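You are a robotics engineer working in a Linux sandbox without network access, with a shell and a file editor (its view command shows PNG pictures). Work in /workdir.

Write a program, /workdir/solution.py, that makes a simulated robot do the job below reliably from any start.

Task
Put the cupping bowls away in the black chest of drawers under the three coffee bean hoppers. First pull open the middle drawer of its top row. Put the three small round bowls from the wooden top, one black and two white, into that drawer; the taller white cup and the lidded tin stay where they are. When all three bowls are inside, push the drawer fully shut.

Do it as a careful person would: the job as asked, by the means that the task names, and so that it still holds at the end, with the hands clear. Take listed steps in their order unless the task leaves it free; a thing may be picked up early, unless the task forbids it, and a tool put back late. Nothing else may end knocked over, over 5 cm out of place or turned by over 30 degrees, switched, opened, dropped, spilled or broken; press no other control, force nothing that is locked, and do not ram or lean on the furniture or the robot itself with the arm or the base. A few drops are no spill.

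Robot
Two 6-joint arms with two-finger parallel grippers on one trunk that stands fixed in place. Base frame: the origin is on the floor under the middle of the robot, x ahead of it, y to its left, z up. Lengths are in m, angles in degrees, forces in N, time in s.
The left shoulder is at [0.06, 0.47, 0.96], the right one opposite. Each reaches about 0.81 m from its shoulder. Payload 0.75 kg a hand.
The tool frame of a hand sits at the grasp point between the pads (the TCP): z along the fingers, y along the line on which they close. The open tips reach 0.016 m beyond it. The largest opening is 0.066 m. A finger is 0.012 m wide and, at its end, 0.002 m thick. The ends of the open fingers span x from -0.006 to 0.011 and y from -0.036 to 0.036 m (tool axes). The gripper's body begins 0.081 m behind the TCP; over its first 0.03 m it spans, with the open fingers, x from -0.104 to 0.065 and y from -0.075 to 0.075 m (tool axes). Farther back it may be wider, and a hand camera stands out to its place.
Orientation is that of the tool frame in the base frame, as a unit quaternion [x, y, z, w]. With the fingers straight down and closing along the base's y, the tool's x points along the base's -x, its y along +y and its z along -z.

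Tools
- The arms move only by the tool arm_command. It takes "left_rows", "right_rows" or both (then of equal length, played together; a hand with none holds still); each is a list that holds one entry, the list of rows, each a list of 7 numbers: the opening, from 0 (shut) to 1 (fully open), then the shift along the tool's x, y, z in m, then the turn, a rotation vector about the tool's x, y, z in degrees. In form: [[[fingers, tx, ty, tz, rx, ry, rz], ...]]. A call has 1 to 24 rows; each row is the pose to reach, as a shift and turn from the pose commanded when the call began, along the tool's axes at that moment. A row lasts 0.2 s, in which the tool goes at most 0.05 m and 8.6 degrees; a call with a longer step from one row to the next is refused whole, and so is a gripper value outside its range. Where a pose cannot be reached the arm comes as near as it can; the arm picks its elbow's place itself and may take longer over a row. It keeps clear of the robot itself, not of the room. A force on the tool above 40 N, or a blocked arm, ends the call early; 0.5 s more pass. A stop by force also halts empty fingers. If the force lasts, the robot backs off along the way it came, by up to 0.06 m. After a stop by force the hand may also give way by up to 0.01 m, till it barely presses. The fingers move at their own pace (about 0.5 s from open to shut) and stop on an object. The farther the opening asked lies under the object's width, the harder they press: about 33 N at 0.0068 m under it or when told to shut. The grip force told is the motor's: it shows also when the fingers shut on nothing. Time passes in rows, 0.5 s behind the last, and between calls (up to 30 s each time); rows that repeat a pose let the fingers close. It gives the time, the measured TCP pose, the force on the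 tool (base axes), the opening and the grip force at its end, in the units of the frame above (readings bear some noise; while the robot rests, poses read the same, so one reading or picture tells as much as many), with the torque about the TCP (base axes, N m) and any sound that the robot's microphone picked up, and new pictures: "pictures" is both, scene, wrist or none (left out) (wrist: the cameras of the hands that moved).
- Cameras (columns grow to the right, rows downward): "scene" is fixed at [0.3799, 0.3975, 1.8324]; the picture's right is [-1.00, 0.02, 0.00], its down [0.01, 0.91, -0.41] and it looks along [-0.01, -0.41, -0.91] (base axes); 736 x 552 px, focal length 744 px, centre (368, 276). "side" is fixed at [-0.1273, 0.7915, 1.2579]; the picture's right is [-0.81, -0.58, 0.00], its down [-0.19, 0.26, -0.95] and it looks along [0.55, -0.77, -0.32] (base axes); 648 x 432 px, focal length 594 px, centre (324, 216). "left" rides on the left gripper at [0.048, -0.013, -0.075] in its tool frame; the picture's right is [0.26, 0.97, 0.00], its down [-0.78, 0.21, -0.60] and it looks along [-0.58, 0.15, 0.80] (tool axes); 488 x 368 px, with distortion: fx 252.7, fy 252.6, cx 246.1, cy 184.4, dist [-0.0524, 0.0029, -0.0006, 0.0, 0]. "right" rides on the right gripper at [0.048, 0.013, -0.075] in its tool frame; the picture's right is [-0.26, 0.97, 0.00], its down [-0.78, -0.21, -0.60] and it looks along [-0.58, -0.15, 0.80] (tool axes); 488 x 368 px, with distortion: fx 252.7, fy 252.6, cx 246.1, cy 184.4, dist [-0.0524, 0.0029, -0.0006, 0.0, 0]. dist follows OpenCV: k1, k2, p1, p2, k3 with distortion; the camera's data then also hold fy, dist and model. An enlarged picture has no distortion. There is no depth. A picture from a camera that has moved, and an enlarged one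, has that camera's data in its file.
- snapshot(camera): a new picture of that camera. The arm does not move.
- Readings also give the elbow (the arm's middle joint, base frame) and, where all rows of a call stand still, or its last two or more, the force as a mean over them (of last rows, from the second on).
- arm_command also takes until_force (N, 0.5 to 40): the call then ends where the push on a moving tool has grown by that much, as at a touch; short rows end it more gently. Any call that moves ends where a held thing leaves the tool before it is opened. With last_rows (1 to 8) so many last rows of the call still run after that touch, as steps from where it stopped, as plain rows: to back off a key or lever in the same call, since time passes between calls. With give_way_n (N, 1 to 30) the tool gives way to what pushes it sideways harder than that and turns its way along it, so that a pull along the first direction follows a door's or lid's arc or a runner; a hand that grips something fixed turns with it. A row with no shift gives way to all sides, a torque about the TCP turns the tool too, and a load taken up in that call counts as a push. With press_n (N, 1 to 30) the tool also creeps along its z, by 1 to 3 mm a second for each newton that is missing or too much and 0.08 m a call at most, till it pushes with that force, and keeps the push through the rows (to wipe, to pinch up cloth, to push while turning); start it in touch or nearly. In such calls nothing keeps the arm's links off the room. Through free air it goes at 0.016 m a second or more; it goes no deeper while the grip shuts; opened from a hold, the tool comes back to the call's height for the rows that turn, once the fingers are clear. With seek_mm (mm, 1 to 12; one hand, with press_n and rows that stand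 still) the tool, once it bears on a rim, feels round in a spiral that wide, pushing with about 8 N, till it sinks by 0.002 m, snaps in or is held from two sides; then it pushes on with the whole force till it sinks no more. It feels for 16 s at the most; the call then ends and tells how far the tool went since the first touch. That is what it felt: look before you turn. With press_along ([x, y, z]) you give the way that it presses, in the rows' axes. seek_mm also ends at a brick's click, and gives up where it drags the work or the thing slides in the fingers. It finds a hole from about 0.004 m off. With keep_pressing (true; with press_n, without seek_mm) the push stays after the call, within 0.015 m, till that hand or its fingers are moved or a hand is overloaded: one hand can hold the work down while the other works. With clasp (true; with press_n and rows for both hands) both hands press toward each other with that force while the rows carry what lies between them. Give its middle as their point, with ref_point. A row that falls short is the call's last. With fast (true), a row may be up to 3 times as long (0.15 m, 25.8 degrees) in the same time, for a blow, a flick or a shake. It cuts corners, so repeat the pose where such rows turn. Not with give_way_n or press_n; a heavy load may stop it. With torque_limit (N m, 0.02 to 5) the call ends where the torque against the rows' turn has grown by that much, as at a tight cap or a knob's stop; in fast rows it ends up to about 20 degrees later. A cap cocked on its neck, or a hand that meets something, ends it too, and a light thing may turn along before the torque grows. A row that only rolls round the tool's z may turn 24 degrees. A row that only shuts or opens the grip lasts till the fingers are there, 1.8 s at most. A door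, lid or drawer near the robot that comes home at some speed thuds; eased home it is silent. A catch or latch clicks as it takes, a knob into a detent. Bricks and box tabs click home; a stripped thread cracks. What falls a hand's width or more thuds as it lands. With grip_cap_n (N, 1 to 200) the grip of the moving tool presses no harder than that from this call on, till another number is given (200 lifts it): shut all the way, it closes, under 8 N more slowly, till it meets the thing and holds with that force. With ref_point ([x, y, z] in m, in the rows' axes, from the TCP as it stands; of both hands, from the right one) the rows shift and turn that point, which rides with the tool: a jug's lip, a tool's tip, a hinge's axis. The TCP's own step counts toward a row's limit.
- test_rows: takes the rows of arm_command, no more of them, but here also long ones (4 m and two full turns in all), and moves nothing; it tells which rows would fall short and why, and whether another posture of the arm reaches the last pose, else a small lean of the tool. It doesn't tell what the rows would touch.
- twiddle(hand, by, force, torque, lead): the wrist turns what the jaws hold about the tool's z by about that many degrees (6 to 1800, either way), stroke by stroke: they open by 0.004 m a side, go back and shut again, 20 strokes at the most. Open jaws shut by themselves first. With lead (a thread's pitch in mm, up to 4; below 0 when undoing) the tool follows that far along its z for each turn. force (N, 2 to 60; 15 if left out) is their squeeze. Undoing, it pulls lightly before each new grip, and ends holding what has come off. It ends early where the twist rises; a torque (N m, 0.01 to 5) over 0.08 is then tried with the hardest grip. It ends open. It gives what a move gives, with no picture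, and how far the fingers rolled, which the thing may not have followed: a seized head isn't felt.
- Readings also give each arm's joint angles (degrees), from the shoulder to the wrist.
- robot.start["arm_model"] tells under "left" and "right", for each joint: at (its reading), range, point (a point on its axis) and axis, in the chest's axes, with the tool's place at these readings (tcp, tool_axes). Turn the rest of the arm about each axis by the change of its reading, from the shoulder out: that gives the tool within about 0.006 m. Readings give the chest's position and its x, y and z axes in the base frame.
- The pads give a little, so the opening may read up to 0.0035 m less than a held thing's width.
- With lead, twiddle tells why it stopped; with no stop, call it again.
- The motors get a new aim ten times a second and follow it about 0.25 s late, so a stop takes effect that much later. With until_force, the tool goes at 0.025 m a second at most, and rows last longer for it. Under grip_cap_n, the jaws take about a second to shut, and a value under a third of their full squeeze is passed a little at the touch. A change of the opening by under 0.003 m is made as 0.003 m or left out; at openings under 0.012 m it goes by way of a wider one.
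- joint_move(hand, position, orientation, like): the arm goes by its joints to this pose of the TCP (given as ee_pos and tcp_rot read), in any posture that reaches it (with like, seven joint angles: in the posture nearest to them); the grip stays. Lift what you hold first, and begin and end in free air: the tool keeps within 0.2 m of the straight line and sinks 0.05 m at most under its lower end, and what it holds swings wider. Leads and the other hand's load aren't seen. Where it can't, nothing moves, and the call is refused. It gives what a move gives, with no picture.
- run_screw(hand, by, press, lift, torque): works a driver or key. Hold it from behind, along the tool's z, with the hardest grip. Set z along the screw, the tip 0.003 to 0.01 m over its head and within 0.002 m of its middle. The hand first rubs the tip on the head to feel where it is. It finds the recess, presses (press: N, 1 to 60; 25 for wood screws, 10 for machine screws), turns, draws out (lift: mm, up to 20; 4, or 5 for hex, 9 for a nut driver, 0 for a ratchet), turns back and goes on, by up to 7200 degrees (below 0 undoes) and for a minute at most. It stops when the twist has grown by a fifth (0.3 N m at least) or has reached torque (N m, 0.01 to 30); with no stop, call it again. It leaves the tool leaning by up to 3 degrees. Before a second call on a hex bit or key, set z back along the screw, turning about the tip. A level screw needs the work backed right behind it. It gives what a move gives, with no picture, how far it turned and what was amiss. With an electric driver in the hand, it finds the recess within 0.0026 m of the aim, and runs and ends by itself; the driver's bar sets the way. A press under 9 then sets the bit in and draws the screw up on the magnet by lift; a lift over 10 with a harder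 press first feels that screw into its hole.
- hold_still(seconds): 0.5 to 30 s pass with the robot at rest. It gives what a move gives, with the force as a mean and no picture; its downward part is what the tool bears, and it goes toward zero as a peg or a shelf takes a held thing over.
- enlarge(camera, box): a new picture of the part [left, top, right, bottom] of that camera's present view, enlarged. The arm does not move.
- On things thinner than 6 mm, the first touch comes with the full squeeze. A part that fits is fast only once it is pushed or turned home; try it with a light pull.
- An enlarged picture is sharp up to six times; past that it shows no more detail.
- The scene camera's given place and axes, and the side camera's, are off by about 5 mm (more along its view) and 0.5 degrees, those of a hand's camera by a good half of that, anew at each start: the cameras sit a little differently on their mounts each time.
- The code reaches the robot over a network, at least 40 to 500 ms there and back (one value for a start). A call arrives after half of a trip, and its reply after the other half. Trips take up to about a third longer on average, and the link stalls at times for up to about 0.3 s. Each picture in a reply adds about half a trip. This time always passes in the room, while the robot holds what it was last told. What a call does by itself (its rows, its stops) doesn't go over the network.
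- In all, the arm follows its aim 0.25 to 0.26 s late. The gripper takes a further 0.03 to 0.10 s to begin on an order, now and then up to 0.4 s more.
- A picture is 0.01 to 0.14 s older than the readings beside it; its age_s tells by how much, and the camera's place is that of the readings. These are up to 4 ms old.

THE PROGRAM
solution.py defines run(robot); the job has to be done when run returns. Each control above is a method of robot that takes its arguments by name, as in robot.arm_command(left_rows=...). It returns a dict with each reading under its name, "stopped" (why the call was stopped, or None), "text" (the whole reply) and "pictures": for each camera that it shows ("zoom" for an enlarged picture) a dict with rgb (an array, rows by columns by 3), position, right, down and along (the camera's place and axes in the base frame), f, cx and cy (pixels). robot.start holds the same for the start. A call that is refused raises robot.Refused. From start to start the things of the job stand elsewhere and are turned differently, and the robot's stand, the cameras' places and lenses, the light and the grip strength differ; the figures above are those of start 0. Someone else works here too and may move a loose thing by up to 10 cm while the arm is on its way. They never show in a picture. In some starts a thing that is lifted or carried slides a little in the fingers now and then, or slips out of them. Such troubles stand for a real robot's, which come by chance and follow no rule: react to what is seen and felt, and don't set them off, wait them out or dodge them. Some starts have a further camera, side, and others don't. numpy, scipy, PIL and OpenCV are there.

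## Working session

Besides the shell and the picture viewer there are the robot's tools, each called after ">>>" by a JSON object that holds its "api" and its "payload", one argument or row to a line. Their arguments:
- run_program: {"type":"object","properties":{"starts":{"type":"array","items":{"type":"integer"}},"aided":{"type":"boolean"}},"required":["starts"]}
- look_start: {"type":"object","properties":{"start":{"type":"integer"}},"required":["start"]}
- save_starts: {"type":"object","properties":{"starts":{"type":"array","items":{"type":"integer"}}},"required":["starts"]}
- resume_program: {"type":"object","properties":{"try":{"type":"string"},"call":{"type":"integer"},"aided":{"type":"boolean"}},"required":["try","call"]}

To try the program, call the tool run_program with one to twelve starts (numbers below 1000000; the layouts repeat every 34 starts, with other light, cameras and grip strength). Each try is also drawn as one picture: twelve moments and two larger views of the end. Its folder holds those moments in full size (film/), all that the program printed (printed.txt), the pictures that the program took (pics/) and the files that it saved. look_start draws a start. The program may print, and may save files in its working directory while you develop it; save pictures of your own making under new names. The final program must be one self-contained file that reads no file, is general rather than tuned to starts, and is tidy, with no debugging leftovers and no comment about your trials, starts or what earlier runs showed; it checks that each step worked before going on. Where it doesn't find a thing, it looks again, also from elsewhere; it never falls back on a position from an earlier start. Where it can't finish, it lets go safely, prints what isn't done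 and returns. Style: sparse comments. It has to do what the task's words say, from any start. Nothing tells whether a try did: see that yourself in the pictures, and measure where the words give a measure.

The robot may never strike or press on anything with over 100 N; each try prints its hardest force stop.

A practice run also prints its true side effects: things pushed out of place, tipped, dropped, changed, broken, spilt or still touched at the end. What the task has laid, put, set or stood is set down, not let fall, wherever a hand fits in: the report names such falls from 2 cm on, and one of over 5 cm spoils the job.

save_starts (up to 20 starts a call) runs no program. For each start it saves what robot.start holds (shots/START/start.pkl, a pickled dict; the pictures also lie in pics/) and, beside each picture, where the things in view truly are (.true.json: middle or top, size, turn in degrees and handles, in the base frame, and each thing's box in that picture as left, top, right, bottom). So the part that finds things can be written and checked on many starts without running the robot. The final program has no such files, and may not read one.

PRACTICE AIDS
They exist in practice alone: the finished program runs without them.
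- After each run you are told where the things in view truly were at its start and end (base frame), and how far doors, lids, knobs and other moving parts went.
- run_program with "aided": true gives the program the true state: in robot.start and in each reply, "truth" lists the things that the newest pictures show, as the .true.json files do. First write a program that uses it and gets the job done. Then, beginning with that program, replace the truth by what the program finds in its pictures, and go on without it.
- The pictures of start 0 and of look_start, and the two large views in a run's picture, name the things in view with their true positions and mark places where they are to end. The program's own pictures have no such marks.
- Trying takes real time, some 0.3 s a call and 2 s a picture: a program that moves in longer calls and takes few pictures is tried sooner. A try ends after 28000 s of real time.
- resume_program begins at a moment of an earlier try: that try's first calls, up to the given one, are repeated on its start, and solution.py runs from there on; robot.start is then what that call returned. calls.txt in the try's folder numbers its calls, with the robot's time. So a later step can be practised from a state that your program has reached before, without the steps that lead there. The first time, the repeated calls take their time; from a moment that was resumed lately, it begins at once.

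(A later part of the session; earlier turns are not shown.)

```bash
cd /workdir && ls && wc -l src/*.py && cat src/core.py
```

```text
ba.py
base.py
dev.py
em.py
geo.pkl
lib.py
mont.py
ov.py
pics
runs
shots
show.py
solution.py
src
start0
study.py
summ.py
t1.py
t2.py
t4.py
t5.py
trk.py
view
   51 src/a0.py
   89 src/collect.py
  298 src/core.py
  216 src/plan.py
  342 src/vision.py
  996 total
from collections import namedtuple

import cv2
import numpy as np
from scipy.spatial.transform import Rotation

rad = np.radians
UP = np.array([0.0, 0.0, 1.0])
HANDS = ("left", "right")

# Furniture frame: origin on the floor under the shut drawer's handle, u into the chest, v to its left.
TOP = (0.0035, 0.412, -0.458, 0.458, 0.8715, 0.900)
PLATES = [(0.1078, 0.3235, v - 0.0793, v + 0.0793, 0.900, 0.911) for v in (-0.077, 0.133, 0.343)]
FRONT_U, HANDLE_Z, TRAVEL = 0.034, 0.789, 0.218
COLUMN, ROW = 0.3, 0.192
PANEL = (FRONT_U, 0.052, -0.147, 0.147, 0.675, 0.864)
INSIDE = (0.066, 0.321, -0.116, 0.116, 0.696, 0.8495)
WALL = 0.0105
TOP_Z, FLOOR_Z = TOP[5], INSIDE[4]
BOWL_R, BOWL_H, FOOT_R = 0.046, 0.060, 0.024
TIN_R, LID_Z, KNOB_Z = 0.047, 1.018, 1.04

SHOULDER = {"left": np.array([0.06, 0.47, 0.96]), "right": np.array([0.06, -0.47, 0.96])}
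UPPER, FORE, TOOL, BEND = np.hypot(0.3, 0.06), 0.3, 0.2, np.arctan2(0.06, 0.3)
Q_LOW = rad([-150.0, -70.0, 36.0, -150.0, 18.0, -168.0])
Q_HIGH = rad([150.0, 67.0, 160.0, 150.0, 121.0, 168.0])
JAW = 0.066


class Trouble(Exception):
    pass


# ---------------------------------------------------------------- geometry

def rot(axis, angle):
    angle = np.asarray(angle, float)
    i, j = (axis + 1) % 3, (axis + 2) % 3
    R = np.zeros(angle.shape + (3, 3))
    R[..., axis, axis] = 1
    R[..., i, i] = R[..., j, j] = np.cos(angle)
    R[..., j, i] = np.sin(angle)
    R[..., i, j] = -R[..., j, i]
    return R


def turn(vector):
    return Rotation.from_rotvec(vector).as_matrix()


def turn_of(R):
    return Rotation.from_matrix(R).as_rotvec()


def norm(v):
    return np.linalg.norm(v, axis=-1)


def unit(v):
    return v / np.maximum(norm(v), 1e-9)[..., None]


def attitude(yaw, lean, tilt):
    """Fingers down and turned by yaw; lean swings them along the jaws' line, tilt across it."""
    return rot(2, yaw) @ rot(1, np.pi) @ rot(0, -np.asarray(lean)) @ rot(1, -np.asarray(tilt))


def resample(path, step):
    path = np.asarray(path, float)
    out = [path[:1]]
    for a, b in zip(path, path[1:]):
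        n = max(1, int(np.ceil(np.max(np.abs(b - a) / step))))
        out.append(np.linspace(a, b, n + 1)[1:])
    return np.vstack(out)


def forward(shoulder, q):
    q = np.moveaxis(np.asarray(q, float), -1, 0)
    base = rot(2, q[0])
    elbow = shoulder + UPPER * (base @ rot(1, q[1] + BEND))[..., 2]
    R = base @ rot(1, q[1] + q[2])
    wrist = elbow + FORE * R[..., 2]
    R = R @ rot(2, q[3]) @ rot(1, q[4]) @ rot(2, q[5])
    return wrist + TOOL * R[..., 2], R, elbow, wrist


def inverse(shoulder, p, R):
    w = p - TOOL * R[..., 2] - shoulder
    out, dist = np.hypot(w[..., 0], w[..., 1]), norm(w)
    cosine = (dist ** 2 - UPPER ** 2 - FORE ** 2) / (2 * UPPER * FORE)
    bend = np.arccos(np.clip(cosine, -1, 1)) - np.maximum(cosine - 1, 0)
    upper = np.arctan2(out, w[..., 2]) - np.arctan2(FORE * np.sin(bend), UPPER + FORE * np.cos(bend))
    swing = np.arctan2(w[..., 1], w[..., 0])
    M = np.swapaxes(rot(2, swing) @ rot(1, upper + bend), -1, -2) @ R
    return np.stack([swing, upper - BEND, bend + BEND, np.arctan2(M[..., 1, 2], M[..., 0, 2]),
                     np.arccos(np.clip(M[..., 2, 2], -1, 1)), np.arctan2(M[..., 2, 1], -M[..., 2, 0])], -1)


def joint_room(q):
    return np.minimum(q - Q_LOW, Q_HIGH - q).min(-1)


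def loft(sections, along=0.012, across=0.07):
    """Points on a solid whose sections (x0, x1, y0, y1, depth behind the TCP) are given."""
    points = []
    for x0, x1, y0, y1, back in resample(sections, along):
        xs = np.linspace(x0, x1, int(np.ceil((x1 - x0) / across)) + 1)
        ys = np.linspace(y0, y1, int(np.ceil((y1 - y0) / across)) + 1)
        points += [(x, y, -back) for x in xs for y in ys if x in (x0, x1) or y in (y0, y1)]
    return np.array(points)


FINGER = loft([(-0.005, 0.008, 0.0, 0.002, -0.016), (-0.017, 0.018, 0.003, 0.018, 0.02),
               (-0.028, 0.028, 0.005, 0.026, 0.05), (-0.02, 0.02, 0.006, 0.026, 0.074)])
RAIL = loft([(-0.018, 0.018, -0.075, 0.075, 0.076), (-0.019, 0.019, -0.075, 0.075, 0.099)], 0.03, 0.013)
MOTOR = loft([(-0.034, 0.034, -0.014, 0.014, 0.097), (-0.04, 0.022, -0.023, 0.023, 0.11),
              (-0.04, 0.022, -0.023, 0.023, 0.135), (-0.03, 0.03, -0.026, 0.026, 0.145),
              (-0.026, 0.026, -0.026, 0.026, 0.22)], 0.013)
BLOCK = loft([(-0.106, -0.104, -0.023, 0.023, 0.10), (-0.114, -0.062, -0.024, 0.024, 0.12),
              (-0.075, -0.062, -0.022, 0.022, 0.141)], 0.015, 0.018)
LENS = loft([(0.052, 0.056, 0.008, 0.02, 0.072), (0.044, 0.065, 0.003, 0.024, 0.083),
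             (0.048, 0.055, 0.005, 0.02, 0.094)])


def fingers(opening, part=FINGER):
    one = part + [0, opening * JAW / 2, 0]
    return np.vstack([one, one * [1, -1, 1]])


def body(hand):
    return np.vstack([RAIL, MOTOR, BLOCK, LENS * [1, -1 if hand == "left" else 1, 1]])


def ring(radius, z, n):
    a = np.arange(n) * 2 * np.pi / n
    return np.stack([radius * np.cos(a), radius * np.sin(a), np.full(n, float(z))], -1)


BOWL = np.vstack([ring(BOWL_R + 0.001, 0, 24), ring(BOWL_R, -0.015, 16), ring(0.043, -0.03, 16),
                  ring(0.036, -0.046, 12), ring(FOOT_R, -BOWL_H, 12)])


def handle_box(v):
    return -0.005, FRONT_U, v - 0.075, v + 0.075, HANDLE_Z - 0.005, HANDLE_Z + 0.005


def drawer_boxes(pulled):
    u0, u1, v0, v1, z0, z1 = INSIDE
    boxes = [PANEL, (PANEL[1], u0, v0, v1, z0, z1), (u1, u1 + WALL, v0, v1, z0, z1),
             (PANEL[1], u1, v0 - WALL, v0, z0 - WALL, z1), (PANEL[1], u1, v1, v1 + WALL, z0 - WALL, z1)]
    return np.array(boxes) - np.array([1, 1, 0, 0, 0, 0]) * pulled


def carcass_boxes():
    half = PANEL[3] + 0.002
    return [(FRONT_U, 0.41, -0.45, -half, 0, TOP[4]), (FRONT_U, 0.41, half, 0.45, 0, TOP[4]),
            (FRONT_U, 0.41, -half, half, 0, PANEL[4]), (PANEL[1], 0.41, -half, half, 0.856, TOP[4])]


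def hopper_boxes():
    boxes = []
    for plate in PLATES:
        v = (plate[2] + plate[3]) / 2
        boxes += [(0.138, 0.30, v - 0.042, v + 0.042, 1.09, 1.165), (0.268, 0.30, v - 0.02, v + 0.02, 0.9, 1.09),
                  (0.165, 0.205, v - 0.02, v + 0.02, 1.05, 1.09), (0.122, 0.19, v - 0.07, v - 0.04, 1.11, 1.242)]
    return boxes


class Room:
    """Distance to the nearest obstacle, on a grid in the furniture frame."""
    CELL, CAP = 0.003, 0.06
    LOW, HIGH = np.array([-0.6, -0.9, 0.66]), np.array([0.48, 0.7, 1.56])

    def __init__(self, grid=None):
        self.axes = [np.arange(a, b, self.CELL, dtype=np.float32) for a, b in zip(self.LOW, self.HIGH)]
        shape = [len(a) for a in self.axes]
        self.grid = np.full(shape, round(self.CAP * 2000), np.int8) if grid is None else grid.copy()

    def copy(self):
        return Room(self.grid)

    def add(self, box, footprint):
        cut = tuple(slice(*np.searchsorted(a, [box[2 * k] - self.CAP, box[2 * k + 1] + self.CAP]))
                    for k, a in enumerate(self.axes))
        u, v, z = (a[c] for a, c in zip(self.axes, cut))
        high = np.maximum(box[4] - z, z - box[5]).astype(np.float32)
        for i, row in enumerate(footprint(u[:, None], v[None, :]).astype(np.float32)):
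            flat = row[:, None]
            d = np.hypot(np.maximum(flat, 0), np.maximum(high, 0)) + np.minimum(np.maximum(flat, high), 0)
            view = self.grid[cut][i]
            np.minimum(view, np.rint(np.clip(d, -self.CAP, self.CAP) * 2000).astype(np.int8), out=view)

    @staticmethod
    def rectangle(box, u, v):
        a, b = np.maximum(box[0] - u, u - box[1]), np.maximum(box[2] - v, v - box[3])
        return np.hypot(np.maximum(a, 0), np.maximum(b, 0)) + np.minimum(np.maximum(a, b), 0)

    def add_box(self, box):
        self.add(box, lambda u, v: self.rectangle(box, u, v))

    def add_post(self, centre, radius, z0, z1):
        cu, cv = centre[:2]
        self.add((cu - radius, cu + radius, cv - radius, cv + radius, z0, z1),
                 lambda u, v: np.hypot(u - cu, v - cv) - radius)

    def add_bowl(self, centre, foot):
        self.add_post(centre, BOWL_R + 0.001, foot + 0.025, foot + BOWL_H)
        self.add_post(centre, 0.038, foot, foot + 0.025)

    def distance(self, points):
        cell = np.rint((points - self.LOW.astype(np.float32)) * np.float32(1 / self.CELL)).astype(np.int32)
        index = np.ravel_multi_index(tuple(np.moveaxis(cell, -1, 0)), self.grid.shape, mode="clip")
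        return self.grid.ravel()[index] * np.float32(0.0005)


class Place:
    """Where the chest stands in the base frame."""

    def __init__(self, x, y, yaw):
        self.origin, self.yaw, self.R = np.array([x, y, 0.0]), yaw, rot(2, yaw)

    def local(self, p):
        return (p - self.origin) @ self.R

    def base(self, p):
        return p @ self.R.T + self.origin

    def moved(self, change):
        return Place(*(self.origin[:2] + change[:2]), self.yaw + change[2])


def fixed_room(place):
    room = Room()
    for box in [TOP, *carcass_boxes(), *PLATES, *hopper_boxes(), (0.45, 1.0, -2, 2, 0, 2), (-2, 2, 0.64, 1.0, 0, 2)]:
        room.add_box(box)
    for v in (-COLUMN, COLUMN):
        room.add_box(handle_box(v))
    for plate in PLATES:
        room.add_post((0.2, (plate[2] + plate[3]) / 2), 0.08, 1.18, 1.48)
    room.add_post((0.185, 0.345), 0.05, 0.9, 1.0)

    def deck(u, v):
        p = place.base(np.stack(np.broadcast_arrays(u, v, 0.0), -1))
        return Room.rectangle((-0.25, 0.188, -0.613, 0.613), p[..., 0], p[..., 1])

    room.add((-2, 2, -2, 2, 0.77, 0.845), deck)
    room.add_post(place.local(np.array([-0.21, 0.0, 0.0])), 0.04, 0.8, 2.0)
    for hand in HANDS:
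        room.add_post(place.local(SHOULDER[hand]), 0.075, 0.8, 0.99)
    return room


def segment_distance(points, a, b):
    d, rel = (b - a)[..., None, :], points - a[..., None, :]
    t = np.clip((rel * d).sum(-1) / (d * d).sum(-1), 0, 1)
    return norm(rel - t[..., None] * d)


def placed(points, p, R):
    return points.astype(np.float32) @ np.swapaxes(R, -1, -2).astype(np.float32) + p[..., None, :].astype(np.float32)


def find_path(start, goal, free, sample, step, rng, rounds=400):
    """Two random trees grown toward each other, then shortened; None where they do not meet."""
    def reach(a, b):
        line = resample([a, b], step)[1:]
        ok = free(line)
        return line[:len(ok) if ok.all() else int(np.argmin(ok))], ok.all()

    path = [start, goal] if reach(start, goal)[1] else None
    trees = [([start], [None]), ([goal], [None])]
    for n in range(0 if path else rounds):
        aim, ends = sample(), []
        for nodes, parents in (trees[n % 2], trees[1 - n % 2]):
            near = int(np.argmin(norm((np.array(nodes) - aim) / step)))
            line, whole = reach(nodes[near], aim)
            if len(line) == 0:
                break
            for node in list(line[3::4]) + [line[-1]]:
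                nodes.append(node)
                parents.append(near)
                near = len(nodes) - 1
            aim, chain = line[-1], []
            while near is not None:
                chain.append(nodes[near])
                near = parents[near]
            ends.append(chain)
        if len(ends) == 2 and whole:
            path = ends[n % 2][::-1] + ends[1 - n % 2]
            break
    if path is None:
        return None
    path = resample(path, step)
    for _ in range(40 if len(trees[0][0]) > 1 else 0):
        i, j = np.sort(rng.integers(len(path), size=2))
        if j > i + 1 and reach(path[i], path[j])[1]:
            path = np.vstack([path[:i], resample(path[[i, j]], step), path[j + 1:]])
    return path
```

```bash
cd /workdir && cat src/vision.py
```

```text
# ---------------------------------------------------------------- pictures

class View:
    """A picture and the place of its camera."""

    def __init__(self, picture):
        self.p = np.array(picture["position"], float)
        self.R = Rotation.from_matrix(np.array([picture[k] for k in ("right", "down", "along")]).T).as_matrix()
        self.focal = np.array([picture["f"], picture.get("fy", picture["f"])])
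        self.centre = np.array([picture["cx"], picture["cy"]]) - 0.5
        self.dist = picture.get("dist", np.zeros(5))
        self.image = cv2.GaussianBlur(picture["rgb"].astype(np.float32) + 14, (0, 0), 0.7)
        self.clear = np.pad(np.ones(np.array(self.image.shape[:2]) - 4, np.uint8), 2)

    def pixels(self, X):
        z = np.maximum(X[..., 2], 1e-4)
        x, y = X[..., 0] / z, X[..., 1] / z
        k1, k2, p1, p2, k3 = self.dist
        r = np.minimum(x * x + y * y, 4)
        gain = 1 + r * (k1 + r * (k2 + r * k3))
        flat = np.stack([x * gain + 2 * p1 * x * y + p2 * (r + 2 * x * x),
                         y * gain + 2 * p2 * x * y + p1 * (r + 2 * y * y)], -1)
        return np.where((r < 4)[..., None], flat * self.focal + self.centre, -1e4)

    def project(self, points, change=np.zeros(6)):
        return self.pixels((points - self.p - change[:3]) @ (turn(change[3:]) @ self.R))

    def shows(self, pixels):
        at = np.rint(np.clip(pixels, 0, np.array(self.clear.shape[::-1]) - 1)).astype(int)
        return self.clear[at[..., 1], at[..., 0]] > 0

    def colours(self, pixels):
        return cv2.remap(self.image, pixels.astype(np.float32), None, cv2.INTER_LINEAR,
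                         borderMode=cv2.BORDER_REPLICATE)

    def cover(self, points):
        X = (points - self.p) @ self.R
        if X[:, 2].max() > 0.02:
            X[:, 2] = np.maximum(X[:, 2], np.maximum(0.55 * norm(X[:, :2]), 0.005))
            hull = cv2.convexHull(self.pixels(X).astype(np.int32))
            cv2.fillConvexPoly(self.clear, hull, 0)
            cv2.polylines(self.clear, [hull], True, 0, 9)


def hidden(eye, points, boxes):
    sides = (np.reshape(boxes, (-1, 3, 2)) + [0.0012, -0.0012] - eye[:, None]).astype(np.float32)
    pace = (1 / (points - eye + 1e-9)).astype(np.float32)
    blocked = np.zeros(points.shape[:-1], bool)
    for box in sides:
        a, b = box[:, 0] * pace, box[:, 1] * pace
        enter, leave = np.minimum(a, b).max(-1), np.maximum(a, b).min(-1)
        blocked |= (enter < leave) & (enter < 1) & (leave > 0)
    return blocked


def post_box(centre, radius, z0, z1):
    return centre[0] - radius, centre[0] + radius, centre[1] - radius, centre[1] + radius, z0, z1


def solids(pulled):
    glass = [post_box((0.2, (plate[2] + plate[3]) / 2), 0.068, 1.17, 1.48) for plate in PLATES]
    return [TOP, *carcass_boxes(), *PLATES, *hopper_boxes(), *glass, *drawer_boxes(pulled)]


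class Edges:
    """Points on edges, their directions, the radius of a bar whose outline they are, and which ride on the drawer."""

    def __init__(self):
        self.rows = np.zeros((0, 8))

    def line(self, a, b, radius=0.0, rides=False):
        points = resample([a, b], 0.003)[1:-1]
        for r in {radius, -radius}:
            more = np.r_[unit(np.subtract(b, a)), r, rides]
            self.rows = np.vstack([self.rows, np.c_[points, np.tile(more, (len(points), 1))]])

    def outline(self, box, z, sides="flbr", rides=False):
        u0, u1, v0, v1 = box[:4]
        corners = [(u0, v0, z), (u0, v1, z), (u1, v1, z), (u1, v0, z), (u0, v0, z)]
        for k in map("flbr".index, sides):
            self.line(corners[k], corners[k + 1], rides=rides)

    def circle(self, radius, z):
        along = ring(1, 0, 200)[:, [1, 0, 2]] * [-1, 1, 0]
        self.rows = np.vstack([self.rows, np.c_[ring(radius, z, 200), along, np.zeros((200, 2))]])
        return self


def chest_edges(pulled):
    edges = Edges()
    for box in [TOP] + PLATES:
        edges.outline(box, box[5])
        edges.outline(box, box[4])
    for v in (-COLUMN, 0, COLUMN):
        for z in (HANDLE_Z, HANDLE_Z - ROW):
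            rides = v == 0 and z == HANDLE_Z
            edges.line((-pulled * rides, v - 0.05, z), (-pulled * rides, v + 0.05, z), 0.005, rides)
    if pulled > 0.03:
        shift = np.array([1, 1, 0, 0, 0, 0]) * pulled
        panel, inside = PANEL - shift, INSIDE - shift
        edges.outline(panel, panel[5], rides=True)
        edges.outline((panel[1], FRONT_U, inside[2] - WALL, inside[3] + WALL), inside[5], "flr", True)
        edges.outline(inside, inside[5], "lr", True)
        edges.outline(inside, inside[4], "flr", True)
        for v in panel[2:4]:
            for u in panel[:2]:
                edges.line((u, v, panel[4]), (u, v, panel[5]), rides=True)
    return edges


def edge_peaks(view, pixels, normals, reach):
    """Places and strengths of the picture's edges along each normal."""
    line = pixels[:, None] + np.arange(-reach - 2, reach + 3)[:, None] * normals[:, None]
    along = (normals[:, ::-1] * [1, -1])[:, None]
    colour = sum(view.colours(line + k * along) for k in (-3, -1, 1, 3)) / 4
    slope = np.sqrt(((colour[:, 2:] - colour[:, :-2]) ** 2).mean(-1))
    a, b, c = slope[:, :-2], slope[:, 1:-1], slope[:, 2:]
    peak = (b > a) & (b >= c) & view.shows(line[:, 2:-2])
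    where = np.arange(-reach, reach + 1) + peak * 0.5 * (a - c) / np.minimum(a - 2 * b + c, -1e-6)
    b = b / colour[:, 2:-2].mean(-1)
    grain = np.percentile(b, 30, axis=1)[:, None]
    return where, peak * np.maximum(b - grain - 0.01, 0) / (b + 0.06)


def best_shift(where, strength, J, spread, rng):
    """Annealed search for the change that brings most model points onto edges."""
    reach, count = where.shape[1] // 2, len(J)
    grid = np.arange(-reach, reach + 0.1, 0.5, dtype=np.float32)
    gaps = (grid[:, None] - where[:, None, :].astype(np.float32)) ** 2
    prior = np.linalg.inv(spread)
    herd = rng.multivariate_normal(np.zeros(len(spread)), spread, 3000)
    for blur in (4.0, 2.5, 1.3):
        pull = (strength[:, None, :].astype(np.float32) * np.exp(gaps * np.float32(-0.5 / blur ** 2))).max(-1)
        pull[:, [0, -1]] = 0
        stir = np.linalg.inv(4 * prior + 6 * J.T @ J / count / blur ** 2)
        for _ in range(4):
            cells = np.clip(np.rint((herd @ J.T + reach) * 2).astype(int), 0, len(grid) - 1)
            value = 0.35 * pull[np.arange(count), cells].sum(1) - 0.5 * (herd @ prior * herd).sum(1)
            herd = herd[np.argsort(-value)[:80]]
            herd = np.vstack([herd, np.repeat(herd, 10, 0) + rng.multivariate_normal(herd[0] * 0, stir, 800)])
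    return herd[0]


Match = namedtuple("Match", "change information score share")


def align(view, edges, boxes, spread, rng):
    """The camera's shift and turn, and the drawer's slide, under which the edges fit the picture."""
    points, along, radius, rides = np.split(edges.rows, [3, 6, 7], axis=1)
    points = points + radius * unit(np.cross(along, points - view.p))
    prior, change = np.linalg.inv(spread), np.zeros(7)

    def project(x, keep=slice(None), step=0.0):
        return view.project(points[keep] - rides[keep] * [x[6], 0, 0] + step * along[keep], x[:6])

    for reach in (None, 8, 4):
        pixels = project(change)
        keep = view.shows(pixels) & (norm(points - view.p) > 0.03)
        keep[keep] = ~hidden(view.p + change[:3], points[keep], boxes)
        run = np.cumsum(np.minimum(norm(np.diff(pixels, axis=0, prepend=pixels[:1])), 6))
        keep &= np.diff(run // max(6, keep.sum() // 200), prepend=0) > 0
        if keep.sum() < 10:
            return Match(np.zeros(7), np.zeros((7, 7)), 0.0, 0.0)
        pixels = pixels[keep]
        normals = unit(project(change, keep, 1e-3) - pixels)[:, ::-1] * [1, -1]
        J = np.stack([((project(change + 1e-5 * e, keep) - pixels) * normals).sum(1) / 1e-5 for e in np.eye(7)], 1)
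        wide = int(np.clip(3 * np.percentile(np.sqrt((J @ spread * J).sum(1)), 80), 8, 50))
        where, strength = edge_peaks(view, pixels, normals, reach or wide)
        step = np.zeros(7) if reach else best_shift(where, strength, J, spread, rng)
        for _ in range(6):
            gap = where - (J @ step)[:, None]
            pull = strength * np.exp(-0.5 * (gap / 1.3) ** 2)
            nearest = np.arange(len(J)), pull.argmax(1)
            information = 0.5 * J.T @ (J * pull[nearest][:, None])
            step += np.linalg.solve(information + prior,
                                    0.5 * J.T @ (pull * gap)[nearest] - prior @ (change + step))
        change = change + step
    weights = pull[nearest]
    return Match(change, information, (weights - 0.25).sum() - change @ prior @ change, weights.mean())


def level_grid(u0, u1, v0, v1, z, cell):
    return np.stack(np.broadcast_arrays(np.arange(u0, u1, cell)[:, None], np.arange(v0, v1, cell), z), -1)


def slopes(image):
    du, dv = (cv2.Sobel(image, cv2.CV_32F, k, 1 - k) / 4 for k in (0, 1))
    return [(a * b).mean(-1) for a, b in ((du, du), (du, dv), (dv, dv))]


def edge_map(tensor, angle, faint):
    c, s = float(np.cos(angle)), float(np.sin(angle))
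    across = np.maximum(c * c * tensor[0] + 2 * c * s * tensor[1] + s * s * tensor[2], 0)
    across, along = np.sqrt(across), np.sqrt(np.maximum(tensor[0] + tensor[2] - across, 0))
    return cv2.dilate(np.maximum(across - 1.5 * along, 0) / (across + faint), np.ones((3, 3), np.uint8))


def chest_guesses(view):
    """Places where the light wooden top with its darker plates fits a picture whose camera is in the base frame."""
    cell, guesses = 0.006, []
    grid = level_grid(0.0, 1.5, -1.3, 1.3, TOP_Z + 0.005, cell)
    lines = [(0, 1, TOP[0], TOP[2], TOP[3]), (1, 0, TOP[2], *TOP[:2])]
    for u0, _, v0, v1, _, _ in PLATES:
        lines += [(0, -1, u0, v0, v1), (1, -1, v0, u0, 0.24), (1, 1, v1, u0, 0.24)]
    red, green, blue = np.moveaxis(np.log(view.image), -1, 0)
    usual = np.median(green), np.median(red - blue)
    for yaw in rad(np.arange(-80, 81, 2)):
        pixels = view.project(grid @ rot(2, yaw).T)
        red, green, blue = np.moveaxis(cv2.blur(np.log(view.colours(pixels)), (3, 3)), -1, 0)
        shown = cv2.erode(view.shows(pixels).astype(np.float32), np.ones((7, 7), np.uint8))
        wood = np.clip(np.minimum(green - usual[0] + 0.1, 2 * (red - blue - usual[1] + 0.1)) / 0.2, 0, 1)
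        hits = {}
        for axis in (0, 1):
            for sign in (1, -1):
                inner, outer = (np.roll([green, red - blue, wood], k * sign, axis + 1) for k in (-2, 2))
                hits[axis, sign] = np.clip((inner[0] - outer[0]) / 0.3, -1, 1) * inner[2]
            hits[axis, 0] = np.clip(np.abs(inner[1] - outer[1]) / 0.15, 0, 1) * outer[2]
        total = 0
        for axis, sign, at, start, end in lines:
            size, middle = round((end - start) / cell), (start + end) / 2
            sums = cv2.boxFilter((hits[axis, sign] - 0.2) * shown, -1, (1, size) if axis else (size, 1),
                                 normalize=False)
            total = total + np.roll(sums, [-round(x / cell) for x in ((middle, at) if axis else (at, middle))], (0, 1))
        for _ in range(3):
            best = np.unravel_index(np.argmax(total[:-80]), total.shape)
            guesses.append((total[best], Place(*(rot(2, yaw) @ grid[best])[:2], yaw)))
            total[norm(grid - grid[best]) < 0.06] = 0
    kept = []
    for _, place in sorted(guesses, key=lambda guess: -guess[0]):
        if all(norm(place.origin - k.origin) > 0.06 or abs(place.yaw - k.yaw) > 0.15 for k in kept):
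            kept.append(place)
    return kept[:6]


Round = namedtuple("Round", "at score shown spot")


class Rims:
    """How well a level circle at one height fits the picture, for each place of its middle."""
    CELL, COUNT = 0.00125, 48

    def __init__(self, view, area, z, radii, boxes):
        margin = int(max(radii) / self.CELL) + 2
        grid = level_grid(*(area[:4] + np.array([-1, 1, -1, 1]) * margin * self.CELL), z, self.CELL)
        pixels = view.project(grid)
        image = cv2.GaussianBlur(np.log(view.colours(pixels)), (0, 0), 0.6)
        open_to_eye = ~hidden(view.p, grid[::3, ::3], boxes)
        shown = view.shows(pixels) & open_to_eye.repeat(3, 0).repeat(3, 1)[:grid.shape[0], :grid.shape[1]]
        shown = cv2.erode(shown.astype(np.float32), np.ones((3, 3), np.uint8))
        tensor, hits, seen = slopes(image), 0, 0

        def shifted(values, du=0, dv=0):
            return values[margin + du:len(values) - margin + du, margin + dv:values.shape[1] - margin + dv]

        for angle in np.arange(self.COUNT // 2) * 2 * np.pi / self.COUNT:
            edge = edge_map(tensor, angle, 0.06) * shown
            for radius in np.r_[radii, np.negative(radii)]:
                step = np.rint(radius / self.CELL * np.array([np.cos(angle), np.sin(angle)])).astype(int)
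                hits, seen = hits + shifted(edge, *step), seen + shifted(shown, *step)
        self.grid, self.shown = shifted(grid), seen / self.COUNT / len(radii)
        self.score = cv2.GaussianBlur((hits - 0.3 * seen) / self.COUNT / len(radii), (0, 0), 0.8)
        self.light, self.open = shifted(image.mean(-1)), shifted(shown) > 0

    def found(self, least):
        score, rounds = self.score.copy(), []
        while score.max() > least:
            best = np.unravel_index(np.argmax(score), score.shape)
            apart = norm(self.grid - self.grid[best])
            light = self.light[(apart < 0.032) & self.open]
            spot = np.median(light) - np.percentile(light, 3) if len(light) > 200 else 0.0
            rounds.append(Round(self.grid[best][:2], float(score[best]), float(self.shown[best]), spot))
            score[apart < 0.075] = 0
        return rounds

    def shows(self, at):
        return self.shown.flat[np.argmin(norm(self.grid[..., :2] - at))]


class Belief:
    """Where the chest stands, how far each joint is off its reading and each camera off its mount."""
    PART = {"left": slice(3, 15), "right": slice(15, 27), "scene": slice(27, 39)}
    ARM = np.r_[rad([1.2, 2.0, 3.0, 3.0, 3.0, 3.5]), [0.003] * 3, rad([0.35] * 3)]
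    SCENE = np.r_[[1.0] * 6, 0.008, 0.008, 0.009, rad([0.5] * 3)]
    PLAY = np.r_[[0.0015] * 3, rad([0.3] * 3)]

    def __init__(self, guess, rng):
        self.guess, self.rng, self.sights = guess, rng, []
        self.prior = np.diag(1 / np.r_[0.012, 0.012, rad(1.2), self.ARM, self.ARM, self.SCENE] ** 2)
        usual = rad([0, 15, 90, 0, 75, 0])
        lever = (forward(0, usual + 1e-5 * np.eye(6))[0] - forward(0, usual)[0]) / 1e-5
        for hand in HANDS:
            joints = slice(self.PART[hand].start, self.PART[hand].start + 6)
            self.prior[joints, joints] += lever @ lever.T / 0.007 ** 2
        self.state, self.spread = np.zeros(len(self.prior)), np.linalg.inv(self.prior)

    @property
    def place(self):
        return self.guess.moved(self.state[:3])

    def offsets(self, hand):
        return self.state[self.PART[hand]][:6]

    def camera(self, name, q, given, state):
        p, R = given
        errors = state[self.PART[name]]
        if q is not None:
            (p0, R0), (p1, R1) = (forward(SHOULDER[name], x)[:2] for x in (q, q + errors[:6]))
            p, R = p1 + R1 @ R0.T @ (p - p0), R1 @ R0.T @ R
        place = self.guess.moved(state[:3])
        return place.local(p + R @ errors[6:9]), place.R.T @ R @ turn(errors[9:])

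    def observe(self, view, name, q, pulls, slide=0.002, clutter=()):
        """Learns from the view and moves it into the furniture frame; gives the match and the drawer's opening."""
        given = view.p, view.R
        view.p, view.R = self.camera(name, q, given, self.state)
        poses = [self.camera(name, q, given, self.state + 1e-5 * e) for e in np.eye(len(self.state))]
        A = np.array([np.r_[p - view.p, turn_of(R @ view.R.T)] for p, R in poses]).T / 1e-5
        play = np.diag(self.PLAY ** 2) * (0.05 if q is None else 1)
        spread = np.eye(7) * slide ** 2
        spread[:6, :6] = 2 * (A @ self.spread @ A.T + play)
        match, pulled = max(((align(view, chest_edges(x), solids(x) + list(clutter), spread, self.rng), x)
                             for x in pulls), key=lambda pair: pair[0].score)
        if match.score > 8:
            loose = np.diag(1 / np.r_[[0.1] * 3, [0.5] * 3, slide] ** 2)
            doubt = np.linalg.inv(match.information / 4 + loose)[:6, :6] + play
            self.sights.append((A, A @ self.state + match.change[:6], np.linalg.inv(doubt)))
            self.refit()
            pulled += match.change[6]
        view.p, view.R = self.camera(name, q, given, self.state)
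        return match, pulled

    def refit(self):
        A, seen, sure = map(np.array, zip(*self.sights))
        trust = np.ones(len(A))
        for _ in range(8):
            weighted = np.swapaxes(A, 1, 2) @ sure * trust[:, None, None]
            self.spread = np.linalg.inv(self.prior + (weighted @ A).sum(0))
            self.state = self.spread @ (weighted @ seen[..., None]).sum(0)[:, 0]
            miss = seen - A @ self.state
            trust = 1 / (1 + np.einsum("ki,kij,kj->k", miss, sure, miss) / 15)
```

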